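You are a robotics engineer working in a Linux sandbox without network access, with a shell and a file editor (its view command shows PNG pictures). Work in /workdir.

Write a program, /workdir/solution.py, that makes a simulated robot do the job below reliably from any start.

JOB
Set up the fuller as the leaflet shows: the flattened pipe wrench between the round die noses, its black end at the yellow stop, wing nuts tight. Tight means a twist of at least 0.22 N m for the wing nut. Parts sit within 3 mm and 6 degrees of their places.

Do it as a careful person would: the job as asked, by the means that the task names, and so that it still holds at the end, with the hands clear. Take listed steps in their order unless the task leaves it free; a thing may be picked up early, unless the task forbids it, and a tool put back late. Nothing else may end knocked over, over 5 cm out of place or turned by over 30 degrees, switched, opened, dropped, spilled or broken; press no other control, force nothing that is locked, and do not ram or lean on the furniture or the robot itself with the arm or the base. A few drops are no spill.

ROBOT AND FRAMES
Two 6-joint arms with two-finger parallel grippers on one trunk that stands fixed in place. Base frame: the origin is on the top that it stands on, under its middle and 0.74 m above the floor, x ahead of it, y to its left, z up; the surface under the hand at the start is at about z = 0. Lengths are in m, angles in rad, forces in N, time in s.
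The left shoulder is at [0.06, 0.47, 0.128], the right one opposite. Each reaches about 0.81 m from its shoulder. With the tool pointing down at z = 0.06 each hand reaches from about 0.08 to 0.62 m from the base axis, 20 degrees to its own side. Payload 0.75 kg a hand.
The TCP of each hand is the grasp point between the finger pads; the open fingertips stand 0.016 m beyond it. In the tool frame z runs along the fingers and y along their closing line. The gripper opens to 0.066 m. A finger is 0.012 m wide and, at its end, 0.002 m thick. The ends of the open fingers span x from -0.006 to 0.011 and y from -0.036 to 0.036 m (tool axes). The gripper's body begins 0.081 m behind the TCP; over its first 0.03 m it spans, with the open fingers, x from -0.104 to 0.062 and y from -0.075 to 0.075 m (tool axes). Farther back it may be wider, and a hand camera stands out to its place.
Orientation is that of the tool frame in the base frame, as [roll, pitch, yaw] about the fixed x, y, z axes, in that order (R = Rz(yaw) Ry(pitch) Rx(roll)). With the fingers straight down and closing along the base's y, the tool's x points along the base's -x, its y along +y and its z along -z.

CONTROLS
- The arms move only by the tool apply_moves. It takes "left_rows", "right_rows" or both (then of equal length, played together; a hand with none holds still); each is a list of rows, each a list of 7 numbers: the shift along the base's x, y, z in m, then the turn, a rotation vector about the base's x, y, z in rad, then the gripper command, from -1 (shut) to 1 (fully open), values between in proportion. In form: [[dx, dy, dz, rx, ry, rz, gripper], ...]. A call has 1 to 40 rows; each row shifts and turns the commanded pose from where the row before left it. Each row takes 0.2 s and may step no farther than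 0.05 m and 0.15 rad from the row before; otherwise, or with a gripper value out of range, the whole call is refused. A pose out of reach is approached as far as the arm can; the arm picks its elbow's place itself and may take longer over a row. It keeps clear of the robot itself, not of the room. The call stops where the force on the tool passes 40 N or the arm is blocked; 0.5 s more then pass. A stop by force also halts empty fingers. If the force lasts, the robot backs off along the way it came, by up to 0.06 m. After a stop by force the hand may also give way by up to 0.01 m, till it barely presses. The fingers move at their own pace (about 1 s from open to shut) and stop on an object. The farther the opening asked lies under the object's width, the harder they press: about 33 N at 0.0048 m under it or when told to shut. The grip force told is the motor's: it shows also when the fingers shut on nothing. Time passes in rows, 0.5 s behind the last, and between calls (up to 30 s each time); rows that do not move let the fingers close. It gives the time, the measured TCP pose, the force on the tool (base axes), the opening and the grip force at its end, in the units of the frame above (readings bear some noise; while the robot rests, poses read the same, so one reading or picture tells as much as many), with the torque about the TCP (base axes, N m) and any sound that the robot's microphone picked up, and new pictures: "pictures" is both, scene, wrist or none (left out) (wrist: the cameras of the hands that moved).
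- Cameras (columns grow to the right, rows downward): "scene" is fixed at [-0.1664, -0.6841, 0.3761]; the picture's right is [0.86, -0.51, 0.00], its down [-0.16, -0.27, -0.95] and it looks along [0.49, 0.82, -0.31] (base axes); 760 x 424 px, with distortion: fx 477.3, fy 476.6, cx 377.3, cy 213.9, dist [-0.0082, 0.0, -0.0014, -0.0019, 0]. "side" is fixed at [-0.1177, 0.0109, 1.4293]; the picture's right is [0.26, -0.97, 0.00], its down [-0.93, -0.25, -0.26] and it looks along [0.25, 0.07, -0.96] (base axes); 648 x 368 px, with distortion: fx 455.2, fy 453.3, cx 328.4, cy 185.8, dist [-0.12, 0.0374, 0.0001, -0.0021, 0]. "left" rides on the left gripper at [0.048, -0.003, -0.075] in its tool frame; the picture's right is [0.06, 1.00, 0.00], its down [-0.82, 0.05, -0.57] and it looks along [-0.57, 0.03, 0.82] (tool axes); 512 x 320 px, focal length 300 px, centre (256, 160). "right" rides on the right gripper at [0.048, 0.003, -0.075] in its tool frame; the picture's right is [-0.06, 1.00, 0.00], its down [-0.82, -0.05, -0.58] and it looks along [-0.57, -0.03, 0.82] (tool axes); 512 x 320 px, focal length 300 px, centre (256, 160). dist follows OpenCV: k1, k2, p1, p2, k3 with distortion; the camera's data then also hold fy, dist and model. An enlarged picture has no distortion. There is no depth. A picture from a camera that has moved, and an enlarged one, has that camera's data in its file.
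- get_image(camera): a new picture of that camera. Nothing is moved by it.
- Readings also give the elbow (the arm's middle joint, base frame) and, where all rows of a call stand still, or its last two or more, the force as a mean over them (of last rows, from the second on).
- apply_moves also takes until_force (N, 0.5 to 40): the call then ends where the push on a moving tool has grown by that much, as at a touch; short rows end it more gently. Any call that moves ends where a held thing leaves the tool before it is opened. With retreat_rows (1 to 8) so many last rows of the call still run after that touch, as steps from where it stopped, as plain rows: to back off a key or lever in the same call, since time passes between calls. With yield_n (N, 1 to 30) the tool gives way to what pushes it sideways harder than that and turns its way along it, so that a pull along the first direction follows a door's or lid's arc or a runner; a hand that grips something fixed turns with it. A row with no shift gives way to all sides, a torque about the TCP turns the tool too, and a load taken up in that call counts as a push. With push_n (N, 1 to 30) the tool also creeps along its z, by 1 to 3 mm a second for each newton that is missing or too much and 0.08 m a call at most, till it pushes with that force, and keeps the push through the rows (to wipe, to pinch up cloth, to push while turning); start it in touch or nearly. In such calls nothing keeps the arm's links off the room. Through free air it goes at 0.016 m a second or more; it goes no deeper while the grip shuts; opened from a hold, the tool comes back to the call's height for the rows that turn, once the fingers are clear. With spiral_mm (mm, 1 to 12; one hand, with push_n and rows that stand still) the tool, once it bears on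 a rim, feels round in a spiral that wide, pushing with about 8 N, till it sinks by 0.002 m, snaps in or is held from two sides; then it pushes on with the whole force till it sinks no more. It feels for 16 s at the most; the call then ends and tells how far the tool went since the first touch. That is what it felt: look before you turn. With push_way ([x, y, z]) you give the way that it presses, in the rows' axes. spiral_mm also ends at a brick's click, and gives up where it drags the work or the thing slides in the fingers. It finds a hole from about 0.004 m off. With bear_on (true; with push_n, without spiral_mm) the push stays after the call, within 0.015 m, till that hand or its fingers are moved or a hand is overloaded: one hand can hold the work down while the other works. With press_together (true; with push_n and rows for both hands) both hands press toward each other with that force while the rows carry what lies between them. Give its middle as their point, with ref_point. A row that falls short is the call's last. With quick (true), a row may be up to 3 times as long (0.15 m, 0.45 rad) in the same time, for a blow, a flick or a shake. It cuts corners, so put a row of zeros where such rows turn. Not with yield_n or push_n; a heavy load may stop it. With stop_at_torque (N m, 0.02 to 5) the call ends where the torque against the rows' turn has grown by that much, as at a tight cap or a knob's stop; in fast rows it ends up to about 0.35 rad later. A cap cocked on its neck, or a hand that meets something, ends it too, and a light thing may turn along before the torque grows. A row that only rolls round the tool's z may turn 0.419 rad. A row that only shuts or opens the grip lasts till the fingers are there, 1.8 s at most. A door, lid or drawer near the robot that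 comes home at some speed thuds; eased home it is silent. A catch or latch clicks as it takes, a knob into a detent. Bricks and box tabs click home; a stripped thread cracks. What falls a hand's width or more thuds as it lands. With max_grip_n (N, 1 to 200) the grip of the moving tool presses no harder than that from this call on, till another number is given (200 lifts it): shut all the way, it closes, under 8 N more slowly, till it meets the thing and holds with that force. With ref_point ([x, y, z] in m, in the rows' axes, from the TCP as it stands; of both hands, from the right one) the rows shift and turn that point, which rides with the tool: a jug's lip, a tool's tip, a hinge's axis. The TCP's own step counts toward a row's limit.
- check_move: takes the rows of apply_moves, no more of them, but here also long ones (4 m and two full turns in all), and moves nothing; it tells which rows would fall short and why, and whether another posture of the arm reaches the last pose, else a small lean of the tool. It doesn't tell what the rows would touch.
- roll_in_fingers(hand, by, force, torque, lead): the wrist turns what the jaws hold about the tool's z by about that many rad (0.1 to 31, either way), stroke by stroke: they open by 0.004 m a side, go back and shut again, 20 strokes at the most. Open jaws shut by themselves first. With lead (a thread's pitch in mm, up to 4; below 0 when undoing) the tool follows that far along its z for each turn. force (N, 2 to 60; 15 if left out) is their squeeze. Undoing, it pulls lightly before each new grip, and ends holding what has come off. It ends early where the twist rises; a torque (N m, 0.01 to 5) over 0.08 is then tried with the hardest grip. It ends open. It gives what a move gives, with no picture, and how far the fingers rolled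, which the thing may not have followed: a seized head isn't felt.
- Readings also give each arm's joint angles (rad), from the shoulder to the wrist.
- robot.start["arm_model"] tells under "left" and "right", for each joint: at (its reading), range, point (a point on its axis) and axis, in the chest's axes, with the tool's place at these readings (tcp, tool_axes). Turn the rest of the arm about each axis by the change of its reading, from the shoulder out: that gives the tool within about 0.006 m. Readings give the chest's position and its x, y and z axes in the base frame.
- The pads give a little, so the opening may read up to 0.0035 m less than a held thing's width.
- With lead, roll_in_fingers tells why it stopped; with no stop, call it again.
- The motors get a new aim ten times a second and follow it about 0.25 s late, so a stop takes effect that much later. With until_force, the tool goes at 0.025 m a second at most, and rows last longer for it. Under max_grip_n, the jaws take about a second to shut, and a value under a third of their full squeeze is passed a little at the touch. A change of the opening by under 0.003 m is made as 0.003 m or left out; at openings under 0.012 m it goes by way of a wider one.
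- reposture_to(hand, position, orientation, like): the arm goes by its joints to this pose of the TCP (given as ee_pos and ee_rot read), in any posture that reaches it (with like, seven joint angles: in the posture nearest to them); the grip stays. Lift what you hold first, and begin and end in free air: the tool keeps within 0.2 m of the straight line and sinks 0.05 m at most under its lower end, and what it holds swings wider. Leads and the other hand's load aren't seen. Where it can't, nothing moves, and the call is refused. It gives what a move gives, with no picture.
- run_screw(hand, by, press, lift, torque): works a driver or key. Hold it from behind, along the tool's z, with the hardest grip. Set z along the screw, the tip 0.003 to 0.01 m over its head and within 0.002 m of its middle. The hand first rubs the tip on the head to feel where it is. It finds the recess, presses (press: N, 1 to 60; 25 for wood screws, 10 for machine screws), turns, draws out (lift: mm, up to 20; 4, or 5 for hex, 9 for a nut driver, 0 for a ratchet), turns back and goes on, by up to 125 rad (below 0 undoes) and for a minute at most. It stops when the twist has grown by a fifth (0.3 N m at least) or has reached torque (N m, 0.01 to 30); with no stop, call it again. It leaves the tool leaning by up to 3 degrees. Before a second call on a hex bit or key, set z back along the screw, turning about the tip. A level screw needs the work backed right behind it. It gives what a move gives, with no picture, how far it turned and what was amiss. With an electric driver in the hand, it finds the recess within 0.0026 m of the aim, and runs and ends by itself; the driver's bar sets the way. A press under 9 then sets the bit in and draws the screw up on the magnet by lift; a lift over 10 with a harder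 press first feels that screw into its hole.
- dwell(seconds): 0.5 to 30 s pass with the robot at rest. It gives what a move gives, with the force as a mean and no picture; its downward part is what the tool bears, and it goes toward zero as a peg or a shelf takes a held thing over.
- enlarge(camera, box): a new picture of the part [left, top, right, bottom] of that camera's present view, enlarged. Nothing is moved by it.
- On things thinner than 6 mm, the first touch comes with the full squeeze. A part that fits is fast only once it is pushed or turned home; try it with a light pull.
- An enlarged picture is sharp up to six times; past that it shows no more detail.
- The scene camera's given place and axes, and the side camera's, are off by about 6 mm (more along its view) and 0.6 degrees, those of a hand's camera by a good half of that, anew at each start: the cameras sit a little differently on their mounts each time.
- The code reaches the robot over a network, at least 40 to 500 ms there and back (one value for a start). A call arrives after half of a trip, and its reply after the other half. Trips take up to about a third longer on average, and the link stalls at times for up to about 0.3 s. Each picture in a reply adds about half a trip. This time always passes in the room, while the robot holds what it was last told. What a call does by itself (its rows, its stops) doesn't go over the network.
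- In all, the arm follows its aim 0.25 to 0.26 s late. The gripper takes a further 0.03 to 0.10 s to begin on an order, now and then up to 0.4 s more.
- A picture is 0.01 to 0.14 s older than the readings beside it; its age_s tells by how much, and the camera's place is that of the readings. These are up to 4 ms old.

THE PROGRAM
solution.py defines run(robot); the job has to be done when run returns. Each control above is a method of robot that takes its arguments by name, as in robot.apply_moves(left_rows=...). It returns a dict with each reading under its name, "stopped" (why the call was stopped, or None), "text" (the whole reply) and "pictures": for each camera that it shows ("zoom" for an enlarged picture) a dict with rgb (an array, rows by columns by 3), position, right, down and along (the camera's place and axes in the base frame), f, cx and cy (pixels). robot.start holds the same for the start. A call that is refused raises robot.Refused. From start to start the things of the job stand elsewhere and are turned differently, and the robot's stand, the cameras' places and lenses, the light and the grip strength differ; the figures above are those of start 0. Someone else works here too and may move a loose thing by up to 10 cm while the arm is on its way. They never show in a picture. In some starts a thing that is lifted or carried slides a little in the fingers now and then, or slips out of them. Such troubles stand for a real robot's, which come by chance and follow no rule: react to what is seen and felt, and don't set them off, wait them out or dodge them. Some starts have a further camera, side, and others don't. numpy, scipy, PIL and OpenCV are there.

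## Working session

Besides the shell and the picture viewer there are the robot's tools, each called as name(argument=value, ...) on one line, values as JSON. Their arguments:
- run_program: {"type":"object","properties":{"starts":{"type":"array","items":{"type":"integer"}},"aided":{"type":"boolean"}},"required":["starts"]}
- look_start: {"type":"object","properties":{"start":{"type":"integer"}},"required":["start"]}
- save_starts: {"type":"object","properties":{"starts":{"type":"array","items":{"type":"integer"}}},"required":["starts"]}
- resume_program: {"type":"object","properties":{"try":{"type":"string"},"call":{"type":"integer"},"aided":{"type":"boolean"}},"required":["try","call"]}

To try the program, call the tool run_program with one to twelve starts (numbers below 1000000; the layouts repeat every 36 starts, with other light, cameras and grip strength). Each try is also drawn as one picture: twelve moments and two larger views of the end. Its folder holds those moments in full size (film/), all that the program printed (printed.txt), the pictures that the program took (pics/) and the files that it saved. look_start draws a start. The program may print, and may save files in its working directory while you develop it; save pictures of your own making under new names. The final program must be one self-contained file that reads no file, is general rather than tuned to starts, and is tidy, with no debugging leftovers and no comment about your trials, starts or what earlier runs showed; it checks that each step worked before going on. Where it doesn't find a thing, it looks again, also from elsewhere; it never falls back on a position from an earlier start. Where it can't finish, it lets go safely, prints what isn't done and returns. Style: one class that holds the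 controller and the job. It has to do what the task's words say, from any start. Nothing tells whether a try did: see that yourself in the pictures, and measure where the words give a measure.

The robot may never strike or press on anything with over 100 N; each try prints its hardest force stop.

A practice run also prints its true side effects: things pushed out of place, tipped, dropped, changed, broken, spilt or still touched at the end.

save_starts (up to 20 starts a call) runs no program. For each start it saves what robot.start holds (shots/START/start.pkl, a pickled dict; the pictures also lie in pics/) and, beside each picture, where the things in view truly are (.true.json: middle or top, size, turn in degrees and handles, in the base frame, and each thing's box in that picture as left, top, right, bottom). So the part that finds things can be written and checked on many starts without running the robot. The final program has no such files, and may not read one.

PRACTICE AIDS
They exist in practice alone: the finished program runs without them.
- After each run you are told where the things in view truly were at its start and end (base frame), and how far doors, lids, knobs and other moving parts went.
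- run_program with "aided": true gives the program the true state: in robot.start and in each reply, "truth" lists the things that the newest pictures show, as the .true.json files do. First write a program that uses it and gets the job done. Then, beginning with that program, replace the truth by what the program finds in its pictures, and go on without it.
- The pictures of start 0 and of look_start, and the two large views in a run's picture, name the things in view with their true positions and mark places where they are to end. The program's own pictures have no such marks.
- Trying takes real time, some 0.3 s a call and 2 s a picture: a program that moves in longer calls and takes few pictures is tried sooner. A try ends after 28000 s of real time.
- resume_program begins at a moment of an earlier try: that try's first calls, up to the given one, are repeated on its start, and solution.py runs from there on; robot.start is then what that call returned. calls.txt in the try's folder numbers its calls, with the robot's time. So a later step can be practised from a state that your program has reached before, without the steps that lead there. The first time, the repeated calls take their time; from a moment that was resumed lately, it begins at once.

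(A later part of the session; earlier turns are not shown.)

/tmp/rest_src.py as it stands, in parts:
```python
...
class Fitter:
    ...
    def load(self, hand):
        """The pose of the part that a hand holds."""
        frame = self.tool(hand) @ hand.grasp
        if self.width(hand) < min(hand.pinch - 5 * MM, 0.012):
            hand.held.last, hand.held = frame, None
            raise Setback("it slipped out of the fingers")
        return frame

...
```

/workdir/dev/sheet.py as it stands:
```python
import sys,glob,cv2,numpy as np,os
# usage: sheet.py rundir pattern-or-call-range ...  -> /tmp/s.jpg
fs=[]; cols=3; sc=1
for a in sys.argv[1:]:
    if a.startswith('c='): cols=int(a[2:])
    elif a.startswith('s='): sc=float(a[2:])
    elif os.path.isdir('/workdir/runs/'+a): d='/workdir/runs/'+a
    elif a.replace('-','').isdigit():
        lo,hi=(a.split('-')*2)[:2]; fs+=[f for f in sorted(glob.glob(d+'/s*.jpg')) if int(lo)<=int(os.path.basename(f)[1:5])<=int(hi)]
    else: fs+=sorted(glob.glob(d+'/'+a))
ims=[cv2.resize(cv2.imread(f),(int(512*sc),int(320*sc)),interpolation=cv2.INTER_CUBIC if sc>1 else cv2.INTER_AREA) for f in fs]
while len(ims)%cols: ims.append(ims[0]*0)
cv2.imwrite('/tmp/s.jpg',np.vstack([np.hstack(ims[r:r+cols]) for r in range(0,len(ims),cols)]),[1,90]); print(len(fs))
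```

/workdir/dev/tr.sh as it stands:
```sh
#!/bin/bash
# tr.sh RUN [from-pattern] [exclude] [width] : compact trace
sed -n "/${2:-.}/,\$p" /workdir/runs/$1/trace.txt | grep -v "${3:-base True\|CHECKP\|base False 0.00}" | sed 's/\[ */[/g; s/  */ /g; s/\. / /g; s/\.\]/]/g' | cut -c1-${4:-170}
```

```bash
cd /workdir && cat src/c_vision.py; ls runs | tail -20
```

```text
# ---------------------------------------------------------------- pictures

# Each paint against the table's colour: mean and spread of warmth, greenness and lightness (logarithms).
PAINTS = {BLUE: ((-0.66, -0.06, -0.45), (0.11, 0.04, 0.3)), YELLOW: ((0.4, 0.15, -0.25), (0.14, 0.06, 0.3)),
          GREEN: ((-0.3, 0.17, -0.48), (0.1, 0.06, 0.3)), RED: ((0.24, -0.3, -0.45), (0.16, 0.08, 0.3)),
          BRASS: ((0.38, 0.09, -0.25), (0.11, 0.055, 0.35)), BLACK: ((-0.31, -0.06, -0.68), (0.1, 0.04, 0.2)),
          STEEL: ((-0.29, -0.04, -0.18), (0.1, 0.035, 0.25)), WOOD: ((0.11, -0.035, -0.38), (0.06, 0.03, 0.2)),
          PAPER: ((-0.3, -0.03, 0.25), (0.08, 0.035, 0.2))}


def camera_of(picture):
    u, _, v = np.linalg.svd(np.c_[picture["right"], picture["down"], picture["along"]])
    return pose(picture["position"], u @ v)


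def project(view, points):
    """Pixels of points that are given in the camera's frame."""
    return points[..., :2] / np.maximum(points[..., 2:], 0.005) * view.focal + view.centre


def rays(view, pixels):
    return np.c_[(pixels - view.centre) / view.focal, np.ones(len(pixels))] @ view.frame[:3, :3].T


def on_level(view, pixels, height):
    """Where the pixels' rays meet a level plane."""
    ways = rays(view, pixels)
    return view.frame[:3, 3] + ways * (height - view.frame[2, 3]) / np.minimum(ways[:, 2:], -0.02)


def sample(image, pixels):
    flat = pixels.reshape(-1, 2).astype(np.float32)
    padded = np.pad(flat, ((0, 1024 - len(flat) % 1024), (0, 0))).reshape(-1, 1024, 2)
    values = cv2.remap(image, padded, None, cv2.INTER_LINEAR).reshape(-1, *image.shape[2:])
    return values[:len(flat)].reshape(*pixels.shape[:-1], *image.shape[2:])


def finger_points(points, side, width):
    return (points + Y * width / 2) * (1, side, 1)


def make_view(picture, frame, mount, width, table):
    """A hand camera's picture, prepared for fitting. Mount is the camera's pose in the tool frame."""
    rgb = cv2.GaussianBlur(picture["rgb"].astype(np.float32), (0, 0), 0.8) / np.float32(table)
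    view = Record(rgb=rgb, focal=picture["f"], centre=np.array([picture["cx"], picture["cy"]]) - 0.5, frame=frame, blurred={})
    free = np.ones(rgb.shape[:2], np.uint8)
    for side, points in itertools.product(BOTH, FINGER):
        pixels = project(view, carry(inverse(mount), finger_points(points, side, width)))
        cv2.fillConvexPoly(free, cv2.convexHull(pixels.round().astype(np.int32)), 0)
    view.free = cv2.erode(free, np.ones((5, 5), np.uint8), borderValue=0).astype(np.float32)
    red, green, blue = np.moveaxis(np.log(rgb + 0.01), 2, 0)
    view.tones = np.dstack([red - blue, green - (red + blue) / 2, (red + green + blue) / 3])
    view.likeness = {paint: 1 / (1 + ((((view.tones - np.float32(mean)) / np.float32(spread)) ** 2).sum(axis=2) / 4) ** 3)
                     for paint, (mean, spread) in PAINTS.items()}
    return view


def likeness(view, pixels, paints):
    """How well the picture matches each row's paint at that row's pixels."""
    result = np.zeros(pixels.shape[:-1], np.float32)
    for paint in np.unique(paints).astype(int):
        result[paints == paint] = sample(view.likeness[paint], pixels[paints == paint])
    return result


def unhidden(view, model, frame, points, others):
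    """Which of a model's points the view shows, with the fingers, the model itself and other things in the way."""
    seen = carry(inverse(view.frame) @ frame, points)
    shown = (seen[:, 2] > 0.02) & (sample(view.free, project(view, seen)) > 0.99)
    for other, place in [(model, frame)] + list(others):
        into = inverse(place)
        shown[shown] = ~hidden(other.solids, carry(into @ frame, points[shown]), carry(into, view.frame[:3, 3]))
    return shown


def outline(view, model, frame, others=()):
    """The edge samples that a view shows: their points and pixels, outward normals in the picture, and paints."""
    edges = model.edges
    to_eye = carry(inverse(frame), view.frame[:3, 3]) - edges[:, :3]
    first, second = (to_eye * edges[:, 6:9]).sum(axis=1) > 0, (to_eye * edges[:, 9:12]).sum(axis=1) > 0
    keep = np.where(model.smooth, first != second, first | second)
    keep[keep] = unhidden(view, model, frame, edges[keep, :3], others)
    edges, into = edges[keep], inverse(view.frame) @ frame
    pixels, ahead, outside = (project(view, carry(into, edges[:, :3] + 1e-4 * way))
                              for way in (0, edges[:, 3:6], edges[:, 6:9] + edges[:, 9:12]))
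    normals = unit(ahead - pixels)[:, ::-1] * (1, -1)
    normals *= np.where((normals * (outside - pixels)).sum(axis=1, keepdims=True) < 0, -1, 1)
    weights = np.clip(np.linalg.norm(ahead - pixels, axis=1) * model.spacing / 1e-4 / 4, 0.05, 1)
    return Record(points=edges[:, :3], pixels=pixels, normals=normals, paints=edges[:, 12], rim=(first != second)[keep], weights=weights)


def seek(view, line, reach):
    """For each edge sample, the offset (px) along its normal to the likeliest edge in the picture, and the trust in it."""
    steps = np.arange(-reach - 2, reach + 2.01, 0.5)
    pixels = line.pixels[:, None] + steps[:, None] * line.normals[:, None]
    along = line.normals[:, None, ::-1] * (1, -1)
    profile = sum(sample(view.rgb, pixels + shift * along) for shift in (-1.5, 0, 1.5)) / 3
    slope = np.linalg.norm(profile[:, 2:] - profile[:, :-2], axis=2)
    before, peak, after = slope[:, 2:-4], slope[:, 3:-3], slope[:, 4:-2]
    painted = likeness(view, pixels, line.paints)
    inner, outer = painted[:, :-8], painted[:, 8:]
    match = np.where(line.rim[:, None], inner * (1 - 0.6 * outer), 0.7 * np.maximum(inner, outer))
    trust = peak ** 2 / (peak ** 2 + 0.02 ** 2) * (0.2 + 0.8 * match) * (peak >= before) * (peak > after)
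    trust *= sample(view.free, pixels[:, 4:-4]) > 0.99
    best = (trust * np.exp(-0.5 * (steps[4:-4] / (0.6 * reach)) ** 2)).argmax(axis=1)
    rows = np.arange(len(best))
    before, peak, after = before[rows, best], peak[rows, best], after[rows, best]
    return steps[4:-4][best] + 0.25 * (before - after) / np.minimum(before - 2 * peak + after, -1e-9), trust[rows, best]


def pull(view, points, normals, pivot):
    """How far (px) points move along their normals for each part of a step of their thing about the pivot."""
    seen = carry(inverse(view.frame), points)
    slope = (np.c_[normals, -(normals * seen[:, :2]).sum(axis=1) / seen[:, 2]] * view.focal / seen[:, 2:]) @ view.frame[:3, :3].T
    return np.c_[slope, np.cross(points - pivot, slope)]


def spread_of(*sigmas):
    """The information matrix of independent errors."""
    return np.diag(1 / np.hstack(sigmas) ** 2)


def fit(view, model, frame, expected, prior, reaches=(6, 4, 3, 2, 2), others=()):
    """Pull a model from a first pose onto a view's edges, held by the prior to the pose that is expected."""
    seen, support, count = np.zeros((6, 6)), 0.0, 0.0
    for reach in reaches:
        line = outline(view, model, frame, others)
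        count = line.weights.sum()
        if count < 3:
            return Record(frame=frame, seen=np.zeros((6, 6)), support=0.0, count=count)
        offsets, trust = seek(view, line, reach)
        slopes = pull(view, carry(frame, line.points), line.normals, frame[:3, 3])
        noise = 1.0 + 0.25 * reach
        step = np.zeros(6)
        for scale in (0.6 * reach, 0.35 * reach, 0.3 * reach):
            misses = offsets - slopes @ step
            weights = line.weights * trust / (1 + (misses / scale) ** 2) ** 2 / noise ** 2
            seen = slopes.T @ (slopes * weights[:, None])
            step = np.linalg.solve(seen + prior, slopes.T @ (weights * offsets) + prior @ gap(frame, expected))
        frame = nudged(frame, step)
        support = (line.weights * trust * np.exp(-0.5 * (misses / 0.9) ** 2)).sum() / count
    return Record(frame=frame, seen=seen, support=support, count=count)


def coverage(view, model, frame, others=()):
    """The share of a model's shown faces that have their paint, and the share of its front that is shown."""
    to_eye = unit(carry(inverse(frame), view.frame[:3, 3]) - model.faces[:, :3])
    facing = (to_eye * model.faces[:, 3:6]).sum(axis=1)
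    faces, facing = model.faces[facing > 0], facing[facing > 0]
    shown = unhidden(view, model, frame, faces[:, :3], others)
    if not shown.any():
        return 0.0, 0.0
    pixels = project(view, carry(inverse(view.frame) @ frame, faces[shown, :3]))
    return np.average(likeness(view, pixels, faces[shown, 6]), weights=facing[shown]), facing[shown].sum() / facing.sum()


def slide(view, model, frame, reach, others=(), count=1):
    """Scores and poses, best first, that lay the model on the picture when it is shifted across it by up to reach px."""
    line = outline(view, model, frame, others)
    line = Record(**{name: values[::len(line.pixels) // 120 + 1] for name, values in vars(line).items()})
    if len(line.pixels) < 6:
        return []
    level = int(np.clip(np.log2(reach / 6), 0, 3))
    step = 1.25 * 2 ** level
    offsets = step * np.arange(-(reach // step), reach // step + 1)
    shifts = np.dstack(np.meshgrid(offsets, offsets))
    pixels = line.pixels[:, None, None] + shifts
    normals = line.normals[:, None, None] * max(step, 1.6)
    if level not in view.blurred:
        view.blurred[level] = cv2.GaussianBlur(view.rgb, (0, 0), 0.35 * step)
    contrast = np.linalg.norm(np.subtract(*sample(view.blurred[level], np.array([pixels + 0.7 * normals, pixels - 0.7 * normals]))), axis=-1)
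    inner, outer = likeness(view, pixels - normals, line.paints), likeness(view, pixels + normals, line.paints)
    match = np.where(line.rim[:, None, None], inner * (1 - 0.6 * outer), 0.7 * np.maximum(inner, outer))
    free = sample(view.free, pixels) * line.weights[:, None, None]
    scores = (free * contrast / (contrast + 0.06) * (0.2 + 0.8 * match)).sum(axis=0) / (free.sum(axis=0) + 0.3 * line.weights.sum())
    peaks = np.flatnonzero(scores >= cv2.dilate(scores, np.ones((5, 5))))
    depth = carry(inverse(view.frame) @ frame, line.points)[:, 2].mean()
    return [(scores.flat[peak], nudged(frame, view.frame[:3, :2] @ shifts.reshape(-1, 2)[peak] * depth / view.focal))
            for peak in peaks[np.argsort(-scores.ravel()[peaks])[:count]]]


def patches(view, paint, others):
    """The middle and the area (px) of each patch of a paint that none of the known things accounts for."""
    mask = ((view.likeness[paint] > 0.5) & (view.free > 0.5)).astype(np.uint8)
    for model, frame in others:
        for piece in model.solids:
            seen = carry(inverse(view.frame) @ frame, piece.points)
            if seen[:, 2].max() > 0.05:
                corners = cv2.convexHull(np.clip(project(view, seen), -9e3, 9e3).round().astype(np.int32))
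                cv2.fillConvexPoly(mask, corners, 0)
                cv2.polylines(mask, [corners], True, 0, 5)
    mask = cv2.morphologyEx(cv2.morphologyEx(mask, cv2.MORPH_CLOSE, np.ones((3, 3))), cv2.MORPH_OPEN, np.ones((3, 3)))
    _, _, stats, middles = cv2.connectedComponentsWithStats(mask)
    return list(zip(middles[1:], stats[1:, cv2.CC_STAT_AREA]))


def table_colour(pictures):
    pixels = np.vstack([picture["rgb"][:80:2, ::2].reshape(-1, 3) for picture in pictures]).astype(float) + 1
    warmth = np.log(pixels[:, 0] / pixels[:, 2])
    counts, bounds = np.histogram(warmth, np.arange(-0.1, 0.9, 0.01))
    commonest = bounds[np.convolve(counts, np.ones(9), "same").argmax()]
    return np.median(pixels[abs(warmth - commonest) < 0.08], axis=0)


def find_leaflet(views):
    """The pose at which the leaflet's front covers the most paper, and has the least just outside its rim."""
    across, up = (grid.ravel() for grid in np.meshgrid(np.linspace(-1.1, 1.1, 12), np.linspace(-0.1, 1.1, 8)))
    foot, top = np.array(LEAFLET_PROFILE[:2]) * MM
    points = np.c_[foot[0] + up * (top[0] - foot[0]), across * LEAFLET_HALF_WIDTH * MM, up * top[1]]
    inside = (abs(across) < 1) & (up > 0) & (up < 1)
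    best, spans = np.array([0.62, 0.0, 0.0]), np.array([0.21, 0.35, 35 * DEG])
    for _ in range(3):
        trials = best + spans * np.array(list(itertools.product(np.linspace(-1, 1, 11), repeat=3)))
        placed = np.array([carry(pose((x, y, 0), turn(Z * yaw)), points) for x, y, yaw in trials])
        scores = np.zeros(len(trials))
        for view in views:
            pixels = project(view, carry(inverse(view.frame), placed))
            paper = sample(cv2.blur(cv2.dilate(view.likeness[PAPER], np.ones((5, 5))), (13, 13)), pixels)
            scores += (sample(view.free, pixels) * np.where(inside, paper - 0.4, -0.7 * paper)).sum(axis=1)
        best, spans = trials[scores.argmax()], spans / 3.5
    return pose((*best[:2], 0), turn(Z * best[2])) if scores.max() > 5 else None


def fit_mount(pictures, mount, width):
    """The camera's true pose in the tool frame, from the outline of the open fingers in its pictures."""
    grey = cv2.GaussianBlur(np.mean([picture["rgb"].mean(axis=2) for picture in pictures], axis=0).astype(np.float32), (0, 0), 0.7)
    view = Record(focal=pictures[0]["f"], centre=np.array([pictures[0]["cx"], pictures[0]["cy"]]) - 0.5, frame=np.eye(4))
    shares = np.linspace(0.1, 0.9, 12)[:, None]
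    lines = [(side, finger_points(a + shares * (b - a), side, width)) for side in BOTH for a, b in FINGER_LINES]
    points, prior = np.vstack([line for _, line in lines]), spread_of([4 * MM] * 3, [0.3 * DEG] * 3)
    tool = inverse(mount)
    for reach in (36, 30, 20, 12, 8, 4, 3, 2):
        pixels = project(view, carry(tool, points))
        ends = pixels.reshape(len(lines), -1, 2)
        normals = np.repeat(unit(ends[:, -1] - ends[:, 0])[:, ::-1] * (1, -1) * [[side] for side, _ in lines], len(shares), axis=0)
        steps = np.arange(-reach, reach + 0.01, 0.25)
        places = pixels[:, None] + steps[:, None] * normals[:, None]
        profile, inside = sample(grey, places), sample(np.ones_like(grey), places) > 0.99
        rise = np.log((profile[:, 6:] + 1) / (profile[:, :-6] + 1)) * inside[:, 6:] * inside[:, :-6]
        rise = rise if reach > 4 else rise * (profile[:, 6:] + profile[:, :-6])
        offsets, found = steps[3:-3][rise.argmax(axis=1)], rise.max(axis=1) > 0.3 * np.median(rise.max(axis=1))
        slopes, step = pull(view, carry(tool, points), normals, np.zeros(3)), np.zeros(6)
        about_camera = np.r_[np.zeros(3), gap(tool, inverse(mount))[3:]]
        about_camera[:3] = (inverse(mount) @ inverse(tool))[:3, 3]
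        for scale in (1.0, 0.4, 0.2, 0.1):
            weights = found / (1 + ((offsets - slopes @ step) / (scale * reach + 0.2)) ** 2) ** 2
            step = np.linalg.solve(slopes.T @ (slopes * weights[:, None]) + prior, slopes.T @ (weights * offsets) + prior @ about_camera)
        tool = pose(step[:3], turn(step[3:])) @ tool
    return inverse(tool)
013_start29
013_start3
014_start2
014_start20
014_start25
014_start5
015_start5
016_start5
017_start5
018_start5
019_start5
020_start5
021_start0
021_start1
021_start2
021_start20
021_start25
021_start29
021_start4
021_start5
```

```bash
cd /workdir && grep -n "stroke\|LEG\|SETBACK\|CHECKPOINT wing" runs/021_start25/trace.txt | sed 's/  */ /g' | cut -c1-150 | sed -n 1,60p; ls runs/021_start25 | head -20
```

```text
8:32 52s LEG short die right 0.56 True 44.00 10.00
28:64 113s LEG stock rest left 0.06 True 42.00 0.00
48:91 149s LEG sleeve left 4.02 False 22.00 0.00
59:113 184s LEG wrench left 0.59 True 24.00 0.00
81:148 247s LEG sleeve right 0.00 True 22.00 0.00
104:180 294s LEG sleeve left 0.00 True 22.00 0.00
129:211 332s LEG guide left 0.03 True 25.60 0.00
152:243 389s CHECKPOINT wing nut
153:247 397s LEG wing nut right 0.72 True 20.40 10.00
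170:269 426s CHECKPOINT wing nut
173:277 446s stroke 0 3.13 True 0.16 19.80 [ 5.2 -0.1 -2.3]
176:282 465s stroke 1 3.12 True 0.17 19.80 [4.5 0. 0.4]
179:288 485s stroke 2 3.13 True 0.12 19.80 [ 4.5 0.1 -1. ]
182:293 504s stroke 3 3.13 True 0.13 19.80 [ 6.3 0.3 -0.4]
185:299 524s stroke 4 3.13 True 0.16 19.80 [ 5.4 0.4 -1.5]
188:304 542s stroke 5 3.13 True 0.14 19.80 [ 5.3 0.4 -0.3]
191:313 564s stroke 6 3.14 True 0.13 19.80 [3.6 0.4 0.5]
194:321 586s stroke 7 3.13 True 0.14 19.80 [ 4.2 0.5 -0.3]
197:328 607s stroke 8 3.13 True 0.16 19.80 [5.1 0.5 2.5]
200:333 626s stroke 9 3.13 True 0.15 19.80 [6.2 0.8 0.8]
203:339 646s stroke 10 3.13 True 0.14 19.80 [ 5.4 0.8 -1. ]
206:344 664s stroke 11 3.13 True 0.17 19.80 [4.9 0.9 0.1]
213:356 688s stroke 12 1.17 False -0.17 19.20 [ 4.2 -2.8 0.8]
216:359 691s CHECKPOINT wing nut
217:361 691s LEG wing nut right 3.63 True 44.00 30.00
219:364 697s SETBACK it is not where it was
220:365 699s CHECKPOINT wing nut
224:371 708s CHECKPOINT wing nut
225:375 714s LEG wing nut left 2.99 True 20.40 30.00
242:402 755s CHECKPOINT wing nut
245:409 783s stroke 0 3.14 True 0.09 19.80 [ 4.7 0.3 -0. ]
248:418 824s stroke 1 3.14 True 0.13 19.80 [ 4.9 0.1 -2.6]
251:427 865s stroke 2 3.14 True 0.12 19.80 [ 4.3 0. -1.3]
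254:435 906s stroke 3 3.15 True 0.14 19.80 [ 4. 0. -1.2]
257:444 947s stroke 4 3.14 True 0.10 19.80 [ 4.3 -0.1 -1. ]
260:451 986s stroke 5 3.13 True 0.10 19.80 [ 4.8 -0.1 -1.7]
263:460 1026s stroke 6 3.14 True 0.14 19.80 [ 6. 0.2 -2.1]
266:468 1067s stroke 7 3.14 True 0.13 19.80 [ 4.4 0.3 -0.6]
269:477 1108s stroke 8 3.14 True 0.10 19.80 [ 4.5 -0.2 -1.1]
272:486 1148s stroke 9 3.14 True 0.14 19.80 [ 3.7 0.1 -0.3]
275:495 1188s stroke 10 3.14 True 0.12 19.80 [ 4.2 -0.1 -1. ]
278:502 1227s stroke 11 3.14 True 0.15 19.80 [ 5. -0.5 1.2]
281:511 1268s stroke 12 3.14 True 0.12 19.80 [ 4.5 -0.2 -1.2]
284:519 1307s stroke 13 3.14 True 0.16 19.80 [ 4.4 -0.2 -0.8]
287:528 1347s stroke 14 3.14 True 0.12 19.80 [ 4.6 -0.3 -1.8]
290:537 1388s stroke 15 3.15 True 0.10 19.80 [ 4.6 -0.1 -2.5]
293:545 1428s stroke 16 3.14 True 0.15 19.80 [ 4.9 -0.4 -0.8]
296:554 1468s stroke 17 3.14 True 0.13 19.80 [ 5.1 -0.1 -0.4]
299:564 1510s stroke 18 3.14 True 0.09 19.80 [ 3.9 -0.3 -0.9]
302:573 1550s stroke 19 3.14 True 0.15 19.80 [ 4.2 -0.4 -1.5]
305:582 1591s stroke 20 3.14 True 0.14 19.80 [ 4.8 -0.3 -2.1]
308:591 1631s stroke 21 3.14 True 0.11 19.80 [ 4.7 -0.5 -1.7]
311:596 1653s SETBACK the nut is not tight
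312:597 1655s CHECKPOINT wing nut
315:607 1680s stroke 0 3.15 True 0.12 19.80 [ 4.1 -0.8 -1.5]
318:616 1720s stroke 1 3.15 True 0.10 19.80 [ 4.5 -0.6 -1.6]
321:625 1761s stroke 2 3.13 True 0.12 19.80 [ 4.3 -0.5 -1. ]
324:635 1803s stroke 3 3.14 True 0.11 19.80 [ 5.6 -0.7 -1.7]
327:643 1843s stroke 4 3.16 True 0.13 19.80 [ 3.9 -0.5 -1.6]
330:652 1885s stroke 5 3.14 True 0.14 19.80 [ 5.8 -0.8 -0.9]
c0030.pkl
c0060.pkl
c0089.pkl
c0111.pkl
c0144.pkl
c0176.pkl
c0209.pkl
c0243.pkl
c0269.pkl
c0359.pkl
c0365.pkl
c0371.pkl
c0402.pkl
c0597.pkl
c0796.pkl
c0998.pkl
c1198.pkl
c1404.pkl
c1599.pkl
c1796.pkl
```

```bash
cd /workdir && sed -n '/^269 /,/^313 /p' runs/021_start25/calls.txt | cut -c1-220 | head -50; echo; sed -n '/^402 /,/^430 /p' runs/021_start25/calls.txt | cut -c1-220|head -40; head -5 runs/021_start25/calls.txt
```

```text
269 426.5 s apply_moves
270 427.0 s check_move
271 433.2 s apply_moves
272 434.1 s apply_moves
273 435.8 s apply_moves
274 436.7 s apply_moves
275 437.6 s apply_moves
276 439.1 s apply_moves
277 446.4 s apply_moves
278 447.8 s apply_moves
279 455.1 s apply_moves
280 456.0 s apply_moves
281 457.9 s apply_moves
282 465.2 s apply_moves
283 466.6 s apply_moves
284 473.9 s apply_moves
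285 474.8 s apply_moves
286 476.1 s apply_moves
287 477.5 s apply_moves
288 484.8 s apply_moves
289 486.3 s apply_moves
290 493.6 s apply_moves
291 494.5 s apply_moves
292 496.5 s apply_moves
293 503.8 s apply_moves
294 505.3 s apply_moves
295 512.6 s apply_moves
296 513.5 s apply_moves
297 514.7 s apply_moves
298 516.2 s apply_moves
299 523.5 s apply_moves
300 524.9 s apply_moves
301 532.2 s apply_moves
302 533.1 s apply_moves
303 534.9 s apply_moves
304 542.2 s apply_moves
305 543.6 s apply_moves
306 551.0 s apply_moves
307 551.8 s apply_moves
308 553.1 s apply_moves
309 554.0 s apply_moves
310 554.9 s apply_moves
311 555.8 s apply_moves
312 557.2 s apply_moves
313 564.5 s apply_moves

402 754.7 s apply_moves
403 755.2 s check_move
404 761.3 s apply_moves
405 762.1 s apply_moves
406 764.1 s apply_moves
407 765.7 s apply_moves
408 774.5 s apply_moves
409 782.9 s apply_moves
410 785.2 s apply_moves
411 794.0 s apply_moves
412 802.5 s apply_moves
413 803.4 s apply_moves
414 804.6 s apply_moves
415 805.5 s apply_moves
416 807.0 s apply_moves
417 815.7 s apply_moves
418 823.9 s apply_moves
419 826.2 s apply_moves
420 835.0 s apply_moves
421 843.4 s apply_moves
422 844.3 s apply_moves
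423 845.8 s apply_moves
424 846.6 s apply_moves
425 848.1 s apply_moves
426 856.8 s apply_moves
427 865.3 s apply_moves
428 867.6 s apply_moves
429 876.4 s apply_moves
430 885.0 s apply_moves
1 0.7 s check_move
2 2.8 s apply_moves
3 3.0 s check_move
4 7.1 s apply_moves
5 8.0 s apply_moves
```

```bash
cd /workdir && dev/tr.sh 021_start25 "^269 " "base True" | head -100 | cut -c1-140
```

```text
269 426s SITS wing nut 0.64 [0 -0.2 1.4 -0.9 -2.6 14.2]
269 426s CHECKPOINT wing nut
272 434s nut 86.6 0.57 [-0 -0.4 -0.4 5.6 -1.2 17.3]
277 446s stroke 0 3.13 True 0.16 19.80 [5.2 -0.1 -2.3]
280 456s nut 86.5 0.58 [-0 -0.4 0.7 6.3 -0.1 -5.7]
282 465s stroke 1 3.12 True 0.17 19.80 [4.5 0 0.4]
285 475s nut 85.7 0.52 [-0 -0.5 -0.1 7.2 -0.1 -4.4]
288 485s stroke 2 3.13 True 0.12 19.80 [4.5 0.1 -1 ]
291 494s nut 85.0 0.57 [0 -0.5 0.1 6.7 0.5 -4.8]
293 504s stroke 3 3.13 True 0.13 19.80 [6.3 0.3 -0.4]
296 514s nut 84.4 0.55 [0 -0.3 0.1 4 0.5 -4.2]
299 524s stroke 4 3.13 True 0.16 19.80 [5.4 0.4 -1.5]
302 533s nut 83.5 0.59 [0 -0.4 -0.1 5.7 -0.2 -4 ]
304 542s stroke 5 3.13 True 0.14 19.80 [5.3 0.4 -0.3]
307 552s nut 82.9 0.58 [0.1 -0.4 0.1 3.7 0.4 -3 ]
313 564s stroke 6 3.14 True 0.13 19.80 [3.6 0.4 0.5]
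316 574s nut 82.1 0.52 [-0 -0.3 0 5.7 -0.5 14.7]
321 586s stroke 7 3.13 True 0.14 19.80 [4.2 0.5 -0.3]
324 596s nut 81.2 0.56 [0.1 -0.4 -0.2 6.5 0.4 4.7]
328 607s stroke 8 3.13 True 0.16 19.80 [5.1 0.5 2.5]
331 616s nut 80.3 0.57 [0 -0.4 -0.2 5.3 0.2 -5.1]
333 626s stroke 9 3.13 True 0.15 19.80 [6.2 0.8 0.8]
336 636s nut 79.8 0.57 [0.1 -0.3 0.3 5.4 0.7 -4.4]
339 646s stroke 10 3.13 True 0.14 19.80 [5.4 0.8 -1 ]
342 655s nut 79.0 0.56 [0 -0.5 -0.1 7 0.2 -2.8]
344 664s stroke 11 3.13 True 0.17 19.80 [4.9 0.9 0.1]
347 674s nut 78.3 0.55 [0.1 -0.4 0.1 4.7 0.7 -0.7]
353 685s stopped stopped in row 14 (right hand): the torque grew by the amount asked; the commanded pose is now the measured one
353 685s snug -0.11 0.15 -1.04
354 686s snug 0.62 0.15 -1.03
355 687s snug 0.89 0.15 -0.99
356 688s stroke 12 1.17 False -0.17 19.20 [4.2 -2.8 0.8]
359 691s nut 77.6 0.48 [-0.1 -0.2 -0.4 3 -2.2 476.9]
359 691s CHECKPOINT wing nut
361 691s LEG wing nut right 3.63 True 44.00 30.00
364 697s sight wing nut p0.01 0.00 [17.6 3.1 -0.6 0.2 0.7 -5 ]
364 697s SETBACK it is not where it was
365 699s CHECKPOINT wing nut
368 703s sight wing nut p0.02 0.01 [12.9 -3.9 -0.2 0.1 -0 -6.2]
371 708s sight wing nut p0.02 0.01 [9 9.6 -0.1 0 0.1 3.5]
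371 708s wing nut [(0.59, [173.0, -171.0, -0.0], 1.0)]
371 708s CHECKPOINT wing nut
375 714s LEG wing nut left 2.99 True 20.40 30.00
378 722s sight wing nut p0.78 0.54 [-0.8 -1.4 0.2 5 1.6 6.8]
381 726s sight wing nut p0.66 0.42 [-0.6 -0.1 0.2 2.9 2.5 3.6]
384 729s sight wing nut p0.52 0.30 [0.2 0.2 0.4 4.5 2.5 -3 ]
385 731s grip wing nut [-0.9 -0.8 0.1 -7 -1.3 8.1] 19.50 20.40
387 733s held wing nut 0.37 0.43 0.37 [0.8 0.1 0.3 0 -0.2 -2.8]
387 733s base False 0.00 [0 0 0 0 0 0]
390 740s held wing nut 0.35 0.37 0.35 [0.4 -0 0.1 0.5 0.6 -0.5]
390 740s hover [-1.2 -3 33.2 12.1 -18.7 6.5]
395 745s held wing nut 0.35 0.36 0.35 [0.2 0 -0.1 -0.8 0.9 0 ]
395 745s hover [-1 1.1 13.9 9.9 1.7 -6 ]
398 749s lower [0.2 0.1 -0.6 0.6 2.8 6.7] [-1.7 -0.8 8.6]
398 749s seated [0.2 0.1 -0.6 0.6 2.8 6.7]
402 755s SITS wing nut 0.45 [0 0.1 0.6 -5.4 13.4 -0.2]
402 755s CHECKPOINT wing nut
405 762s nut 86.9 0.58 [-0 0.2 -0.1 -4.2 -0.6 -3.7]
409 783s stroke 0 3.14 True 0.09 19.80 [4.7 0.3 -0 ]
413 803s nut 86.7 0.55 [-0 0.2 0.5 -5.3 -0.7 -11.6]
418 824s stroke 1 3.14 True 0.13 19.80 [4.9 0.1 -2.6]
422 844s nut 87.2 0.56 [-0.1 0.2 1.3 -7 -0.7 1.1]
427 865s stroke 2 3.14 True 0.12 19.80 [4.3 0 -1.3]
431 886s nut 86.8 0.58 [0 0.1 0.3 -4.6 0.3 -2.7]
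435 906s stroke 3 3.15 True 0.14 19.80 [4 0 -1.2]
439 926s nut 86.6 0.54 [-0.1 0.2 0.6 -6.4 -1.4 3.1]
444 947s stroke 4 3.14 True 0.10 19.80 [4.3 -0.1 -1 ]
448 967s nut 86.8 0.56 [-0 0.1 1 -5 -0.6 -8.7]
451 986s stroke 5 3.13 True 0.10 19.80 [4.8 -0.1 -1.7]
455 1006s nut 86.6 0.56 [0 0 0.5 -2.8 -0.4 -9.9]
460 1026s stroke 6 3.14 True 0.14 19.80 [6 0.2 -2.1]
464 1047s nut 86.4 0.52 [-0.1 0.2 0.6 -4.7 -1.1 -22.1]
468 1067s stroke 7 3.14 True 0.13 19.80 [4.4 0.3 -0.6]
472 1087s nut 86.5 0.57 [0 0.2 0.8 -2.5 -0.3 -7.2]
477 1108s stroke 8 3.14 True 0.10 19.80 [4.5 -0.2 -1.1]
481 1128s nut 86.5 0.53 [-0.1 0.1 0.7 -3.6 -1.3 -12.6]
486 1148s stroke 9 3.14 True 0.14 19.80 [3.7 0.1 -0.3]
490 1168s nut 86.5 0.55 [-0 0.3 0.7 -3.9 -0.2 -11 ]
495 1188s stroke 10 3.14 True 0.12 19.80 [4.2 -0.1 -1 ]
499 1208s nut 86.4 0.55 [0 0.2 0.7 -4.9 0.1 -12.3]
502 1227s stroke 11 3.14 True 0.15 19.80 [5 -0.5 1.2]
506 1247s nut 86.7 0.54 [0 0.1 1.1 -2.8 0.2 3.2]
511 1268s stroke 12 3.14 True 0.12 19.80 [4.5 -0.2 -1.2]
515 1288s nut 86.3 0.52 [-0 0.1 0.3 -3.3 -0.1 -0.2]
519 1307s stroke 13 3.14 True 0.16 19.80 [4.4 -0.2 -0.8]
523 1327s nut 86.5 0.53 [0 0.1 1 -3.8 -0 -3.4]
528 1347s stroke 14 3.14 True 0.12 19.80 [4.6 -0.3 -1.8]
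532 1367s nut 86.6 0.54 [-0 0.1 0.8 -3.2 -0.4 1.5]
537 1388s stroke 15 3.15 True 0.10 19.80 [4.6 -0.1 -2.5]
541 1408s nut 86.4 0.52 [0 0.1 0.6 -1.9 0.2 17.7]
545 1428s stroke 16 3.14 True 0.15 19.80 [4.9 -0.4 -0.8]
549 1448s nut 86.6 0.57 [-0.1 0.1 0.9 -4 -1.3 4.4]
554 1468s stroke 17 3.14 True 0.13 19.80 [5.1 -0.1 -0.4]
558 1488s nut 87.0 0.54 [0 0.1 1.2 -4.6 0.2 -4.6]
564 1510s stroke 18 3.14 True 0.09 19.80 [3.9 -0.3 -0.9]
568 1530s nut 87.4 0.57 [-0 0 1.1 -4.2 0.2 -0.7]
573 1550s stroke 19 3.14 True 0.15 19.80 [4.2 -0.4 -1.5]
577 1570s nut 87.0 0.54 [0 -0 0.3 -2.4 0.2 -4.9]
582 1591s stroke 20 3.14 True 0.14 19.80 [4.8 -0.3 -2.1]
586 1610s nut 87.3 0.54 [-0 0 1.1 -3.4 0 -7.6]
```

```bash
cd /workdir && python3 - <<'E'
import pickle, numpy as np
np.set_printoptions(linewidth=200, suppress=True, precision=3)
L=pickle.load(open('runs/021_start25/log.pkl','rb'))
for n in (277,279,408,409,411,412):
    name,kw,rep=L[n]
    h='left' if 'left_rows' in kw else 'right'
    R=np.array(kw[h+'_rows'])
    print(n,h,len(R),{k:v for k,v in kw.items() if 'rows' not in k},R[:,:6].sum(axis=0),np.array(L[n-1][2][h+'_joint angles']),np.array(rep[h+'_joint angles']),rep[h+'_ft_force'])
    if n in (408,409): print(R[:,:6])
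E
```

```text
277 right 33 {'stop_at_torque': 0.5} [ 0.008 -0.004 -0.     0.001  0.03  -3.152] [ 1.     0.553  0.     1.175  0.007  1.436 -2.112] [0.991 0.545 0.    1.194 0.01  1.403 1.018] [2.1, 3.9, 4.7]
279 right 33 {} [-0.006  0.003  0.008 -0.003 -0.041  3.157] [0.991 0.545 0.    1.203 0.012 1.398 1.019] [ 1.     0.559  0.     1.159  0.005  1.452 -2.107] [2.1, 5.0, 0.0]
408 left 40 {'stop_at_torque': 0.5} [ 0.001  0.001 -0.007  0.005  0.042  3.03 ] [ 0.932  0.37   0.     1.47   0.005  1.309 -2.203] [0.927 0.358 0.    1.491 0.002 1.269 0.817] [-1.8, 2.3, 11.8]
[[-0.001 -0.    -0.001  0.001 -0.001 -0.098]
 [-0.001 -0.001 -0.001  0.001 -0.001 -0.097]
 [-0.001 -0.    -0.001  0.001 -0.001 -0.097]
 [ 0.001  0.001 -0.001 -0.001  0.    -0.092]
 [ 0.001  0.001 -0.001 -0.001 -0.    -0.092]
 [ 0.     0.    -0.001 -0.    -0.001 -0.095]
 [ 0.     0.    -0.001 -0.    -0.001 -0.089]
 [ 0.     0.    -0.001 -0.    -0.001 -0.089]
 [ 0.    -0.     0.     0.     0.002  0.128]
 [ 0.    -0.     0.     0.     0.002  0.118]
 [ 0.    -0.     0.     0.     0.002  0.118]
 [ 0.    -0.     0.     0.     0.002  0.118]
 [ 0.    -0.     0.     0.     0.002  0.118]
 [ 0.    -0.     0.     0.     0.002  0.118]
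 [ 0.    -0.     0.     0.     0.002  0.118]
 [ 0.    -0.     0.     0.     0.001  0.118]
 [ 0.    -0.     0.     0.     0.001  0.118]
 [ 0.    -0.     0.     0.     0.001  0.118]
 [ 0.    -0.     0.     0.     0.001  0.118]
 [ 0.    -0.     0.     0.     0.001  0.118]
 [ 0.     0.     0.     0.     0.001  0.118]
 [ 0.     0.     0.     0.     0.001  0.118]
 [ 0.     0.     0.     0.     0.001  0.118]
 [ 0.     0.     0.     0.     0.001  0.118]
 [ 0.     0.     0.     0.     0.001  0.118]
 [ 0.     0.     0.     0.     0.001  0.118]
 [ 0.     0.     0.     0.     0.001  0.118]
 [ 0.     0.     0.     0.     0.001  0.118]
 [ 0.     0.     0.     0.     0.001  0.118]
 [ 0.     0.     0.     0.     0.001  0.118]
 [ 0.     0.     0.     0.     0.001  0.118]
 [ 0.     0.     0.     0.     0.001  0.118]
 [ 0.     0.     0.     0.     0.001  0.118]
 [ 0.     0.     0.     0.     0.001  0.118]
 [ 0.     0.     0.     0.     0.001  0.118]
 [ 0.     0.     0.     0.     0.001  0.118]
 [ 0.     0.     0.     0.     0.001  0.118]
 [ 0.     0.     0.     0.     0.001  0.118]
 [ 0.     0.     0.     0.     0.001  0.118]
 [ 0.     0.     0.     0.     0.001  0.118]]
409 left 39 {'stop_at_torque': 0.5} [ 0.003 -0.005  0.003  0.007 -0.016  0.104] [0.927 0.358 0.    1.491 0.002 1.269 0.817] [0.929 0.368 0.    1.477 0.    1.288 0.942] [-5.5, 7.2, 8.6]
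[[ 0.     0.     0.     0.     0.001  0.118]
 [ 0.     0.     0.     0.     0.001  0.118]
 [ 0.     0.     0.     0.     0.001  0.118]
 [ 0.     0.     0.     0.     0.001  0.118]
 [ 0.     0.     0.     0.     0.001  0.118]
 [ 0.     0.     0.     0.     0.001  0.118]
 [ 0.     0.     0.     0.     0.001  0.118]
 [ 0.     0.     0.     0.     0.001  0.118]
 [ 0.     0.     0.     0.     0.001  0.118]
 [ 0.    -0.     0.     0.     0.001  0.118]
 [ 0.    -0.     0.     0.     0.001  0.118]
 [ 0.    -0.     0.     0.     0.001  0.118]
 [ 0.    -0.     0.     0.     0.001  0.118]
 [ 0.    -0.     0.     0.     0.001  0.118]
 [ 0.    -0.     0.     0.     0.001  0.118]
 [ 0.    -0.     0.     0.     0.001  0.118]
 [ 0.    -0.     0.     0.     0.001  0.118]
 [ 0.    -0.     0.     0.     0.001  0.118]
 [ 0.001 -0.001  0.001 -0.002 -0.003 -0.105]
 [ 0.001 -0.001  0.001 -0.002 -0.003 -0.095]
 [ 0.001 -0.001  0.001 -0.002 -0.003 -0.095]
 [ 0.001 -0.     0.001 -0.001 -0.003 -0.095]
 [ 0.     0.     0.     0.    -0.002 -0.095]
 [ 0.     0.     0.     0.    -0.002 -0.095]
 [ 0.    -0.     0.     0.    -0.002 -0.095]
 [ 0.    -0.     0.     0.    -0.002 -0.095]
 [ 0.    -0.     0.     0.    -0.002 -0.095]
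 [ 0.    -0.     0.     0.001 -0.002 -0.095]
 [ 0.    -0.     0.     0.001 -0.002 -0.095]
 [ 0.    -0.     0.     0.001 -0.002 -0.095]
 [ 0.    -0.     0.     0.001 -0.002 -0.095]
 [ 0.    -0.     0.     0.001 -0.002 -0.095]
 [ 0.    -0.     0.     0.001 -0.002 -0.095]
 [-0.    -0.     0.     0.001 -0.002 -0.096]
 [-0.    -0.     0.     0.001 -0.002 -0.096]
 [-0.    -0.     0.     0.001 -0.001 -0.096]
 [-0.001 -0.001  0.     0.001 -0.002 -0.097]
 [-0.001 -0.001  0.     0.001 -0.002 -0.097]
 [-0.001 -0.001  0.     0.001 -0.001 -0.097]]
411 left 40 {} [-0.006  0.003  0.009  0.003 -0.01  -0.236] [0.929 0.368 0.    1.477 0.    1.288 0.942] [0.939 0.368 0.    1.496 0.003 1.272 0.709] [6.5, -9.7, -0.8]
412 left 39 {} [ 0.001 -0.004 -0.004  0.039 -0.065 -2.887] [0.939 0.368 0.    1.496 0.003 1.272 0.709] [ 0.937  0.384  0.     1.461  0.009  1.309 -2.197] [-3.4, 5.0, -0.1]
```

```bash
cd /workdir && python3 - <<'E'
import json,glob
f=sorted(glob.glob('shots/0/pics/*side*.true.json')+glob.glob('shots/0/*side*.true.json'))
print(f)
for t in json.load(open(f[0])) if f else []:
    print(t if not isinstance(t,dict) else {k:v for k,v in t.items() if k!='box'})
E
for r in 021_start0 021_start1 021_start2 021_start20 021_start25 021_start29 021_start4 021_start5; do echo == $r; grep "SITS" runs/$r/trace.txt | sed 's/\[ */[/g; s/  */ /g' | head -8; done
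```

```text
['shots/0/pics/000_side.true.json']
time_s
things
== 021_start0
86 147s SITS short die 0.53 [0. 0. 0.1 -3.7 2.2 -0.7]
113 183s SITS stock rest 0.38 [-0. -0.1 0.8 2.8 -0.4 4. ]
147 231s SITS wrench 0.46 [-0.2 -1.8 -0. 0.8 3.7 -10.5]
224 384s SITS sleeve 0.50 [-0.1 -0. -0.7 11.1 -6. 0.4]
270 467s SITS sleeve 0.60 [-0.1 0. -0.2 3.1 -2.6 0.1]
343 658s SITS guide 0.51 [0.2 -0.2 0.8 4.6 2.4 4.4]
373 706s SITS wing nut 0.57 [-0. -0.1 0.2 1.2 9. 9.3]
== 021_start1
63 120s SITS short die 0.49 [0. 0. 1.3 -4.1 5.6 -0.4]
93 171s SITS stock rest 0.54 [0. -0.2 -0.2 8.6 4.8 4.7]
== 021_start2
57 106s SITS short die 0.53 [0. -0. 0.9 0.2 5.6 0.6]
87 177s SITS stock rest 0.29 [0. 0.1 2.2 -17.7 7.5 -11.5]
== 021_start20
62 123s SITS short die 0.54 [0. -0. -0. 0.1 2.2 2. ]
93 172s SITS stock rest 0.55 [-0.1 0. -0.2 -5.6 -0.3 -1. ]
127 222s SITS wrench 0.29 [-0.1 -1.3 0. 0.8 -1.7 17.3]
172 304s SITS sleeve 0.38 [0.1 -0. 0.6 3.2 3.8 0. ]
205 364s SITS sleeve 0.47 [-0. 0. 0.1 10.2 -4.6 -0.4]
271 473s SITS guide 0.50 [-0. 0.1 -0.1 0.3 3.5 0.5]
== 021_start25
60 105s SITS short die 0.57 [0. 0.1 0.6 -9.8 4.4 -5.8]
89 149s SITS stock rest 0.51 [0.1 0.1 0.6 -3.6 1.9 -6.2]
144 226s SITS wrench 0.58 [-1.5 -2.2 0. -3.5 -0.1 -39.1]
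176 285s SITS sleeve 0.47 [-0. -0. -0.9 11.3 -6.9 -0.1]
209 332s SITS sleeve 0.53 [-0.1 -0.1 -0.8 7.8 -10.4 0.1]
243 389s SITS guide 0.53 [-0.2 -0.2 0.8 5. 2.1 2.4]
269 426s SITS wing nut 0.64 [0. -0.2 1.4 -0.9 -2.6 14.2]
402 755s SITS wing nut 0.45 [0. 0.1 0.6 -5.4 13.4 -0.2]
== 021_start29
89 191s SITS short die 0.57 [0. -0.1 0.4 11.5 0.3 7.9]
125 254s SITS stock rest 0.43 [0.1 -0.1 1.1 3.4 6. 0.8]
160 311s SITS wrench 0.29 [0.4 -2.2 0.1 1. -0.8 -10.1]
191 378s SITS sleeve 0.44 [0.1 0. 0.2 1. 3.4 0.2]
225 436s SITS sleeve 0.50 [0.1 0.1 0.6 -12.5 11.4 -0.1]
261 497s SITS guide 0.49 [0.6 -0.1 0.9 6.6 14.8 0.1]
287 547s SITS wing nut 0.57 [-0. -0.2 1.3 -1.1 -1.1 15.8]
402 883s SITS wing nut 0.45 [0.1 -0. 0.6 -6.7 5.5 -0.1]
== 021_start4
63 100s SITS short die 0.54 [0.1 0.1 1. -8.4 7.6 -6. ]
90 138s SITS stock rest 0.63 [0.2 -0.2 0.5 5. 2.9 1.4]
145 208s SITS wrench 0.54 [0.1 -1.5 -0.1 2.2 -21.3 -32.1]
186 276s SITS sleeve 0.60 [-0.1 -0. -0.1 7.7 -13.1 0. ]
220 326s SITS sleeve 0.57 [0.1 0. 0.2 -1.6 5.3 -0.4]
248 357s SITS guide 0.55 [-0.5 0.2 -0.6 -4.2 -2. 0.5]
294 422s SITS wing nut 0.51 [0. -0.2 -0.9 10.3 1.3 1.6]
413 734s SITS wing nut 0.53 [0.1 -0.2 0.7 3.7 1.8 19.4]
== 021_start5
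60 104s SITS short die 0.45 [0.1 0.1 0.8 -5.8 6.6 -4.6]
92 176s SITS stock rest 0.50 [-0.1 -0.1 2.8 35.1 -2.1 -5.1]
```

```bash
cd /workdir && python3 - <<'E'
import json,glob
for t in json.load(open('shots/0/pics/000_side.true.json'))['things']:
    print({k:v for k,v in t.items() if k!='box'})
E
python3 dev/sheet.py 021_start25 's*SITS_wrench*' 021_start4 's*SITS_wrench*' 021_start20 's*SITS_wrench*' 021_start0 's*SITS_wrench*' c=2 s=1.6
```

```text
{'name': 'short round-nosed die', 'centre': [0.3, -0.15, 0.021], 'size': [0.044, 0.014, 0.034], 'yaw': -90.0, 'tilt': 0, 'foot_top_z': [0.004, 0.038]}
{'name': 'stock rest', 'centre': [0.381, 0.301, 0.023], 'size': [0.042, 0.024, 0.046], 'yaw': -128.0, 'tilt': 0, 'foot_top_z': [0.0, 0.046]}
{'name': 'flattened pipe wrench', 'centre': [0.28, 0.525, 0.008], 'size': [0.049, 0.218, 0.016], 'yaw': 69.0, 'tilt': 0, 'foot_top_z': [0.0, 0.016]}
{'name': 'die guide', 'centre': [0.302, 0.399, 0.013], 'size': [0.18, 0.034, 0.026], 'yaw': 1.0, 'tilt': 0, 'foot_top_z': [0.0, 0.026]}
{'name': 'long round-nosed die', 'centre': [0.37, -0.23, 0.036], 'size': [0.044, 0.014, 0.064], 'yaw': -90.0, 'tilt': 0, 'foot_top_z': [0.004, 0.068]}
{'name': 'spacer sleeve', 'centre': [0.092, 0.064, 0.027], 'size': [0.022, 0.022, 0.054], 'yaw': 73.0, 'tilt': 0, 'foot_top_z': [0.0, 0.054]}
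{'name': 'spacer sleeve', 'centre': [0.202, 0.048, 0.027], 'size': [0.022, 0.022, 0.054], 'yaw': 167.0, 'tilt': 0, 'foot_top_z': [0.0, 0.054]}
{'name': 'wing nut', 'centre': [0.151, -0.098, 0.012], 'size': [0.044, 0.021, 0.024], 'yaw': -108.0, 'tilt': 0, 'foot_top_z': [0.0, 0.024]}
{'name': 'wing nut', 'centre': [0.088, -0.249, 0.012], 'size': [0.044, 0.021, 0.024], 'yaw': 37.0, 'tilt': 0, 'foot_top_z': [0.0, 0.024]}
{'name': 'long flat die', 'centre': [0.37, -0.15, 0.036], 'size': [0.044, 0.014, 0.064], 'yaw': -90.0, 'tilt': 0, 'foot_top_z': [0.004, 0.068]}
{'name': 'short flat die', 'centre': [0.3, -0.23, 0.021], 'size': [0.044, 0.014, 0.034], 'yaw': -90.0, 'tilt': 0, 'foot_top_z': [0.004, 0.038]}
{'name': 'leaflet', 'centre': [0.592, 0.094, 0.133], 'size': [0.42, 0.193, 0.265], 'yaw': -70.0, 'tilt': 0, 'foot_top_z': [0.0, 0.265]}
4
```

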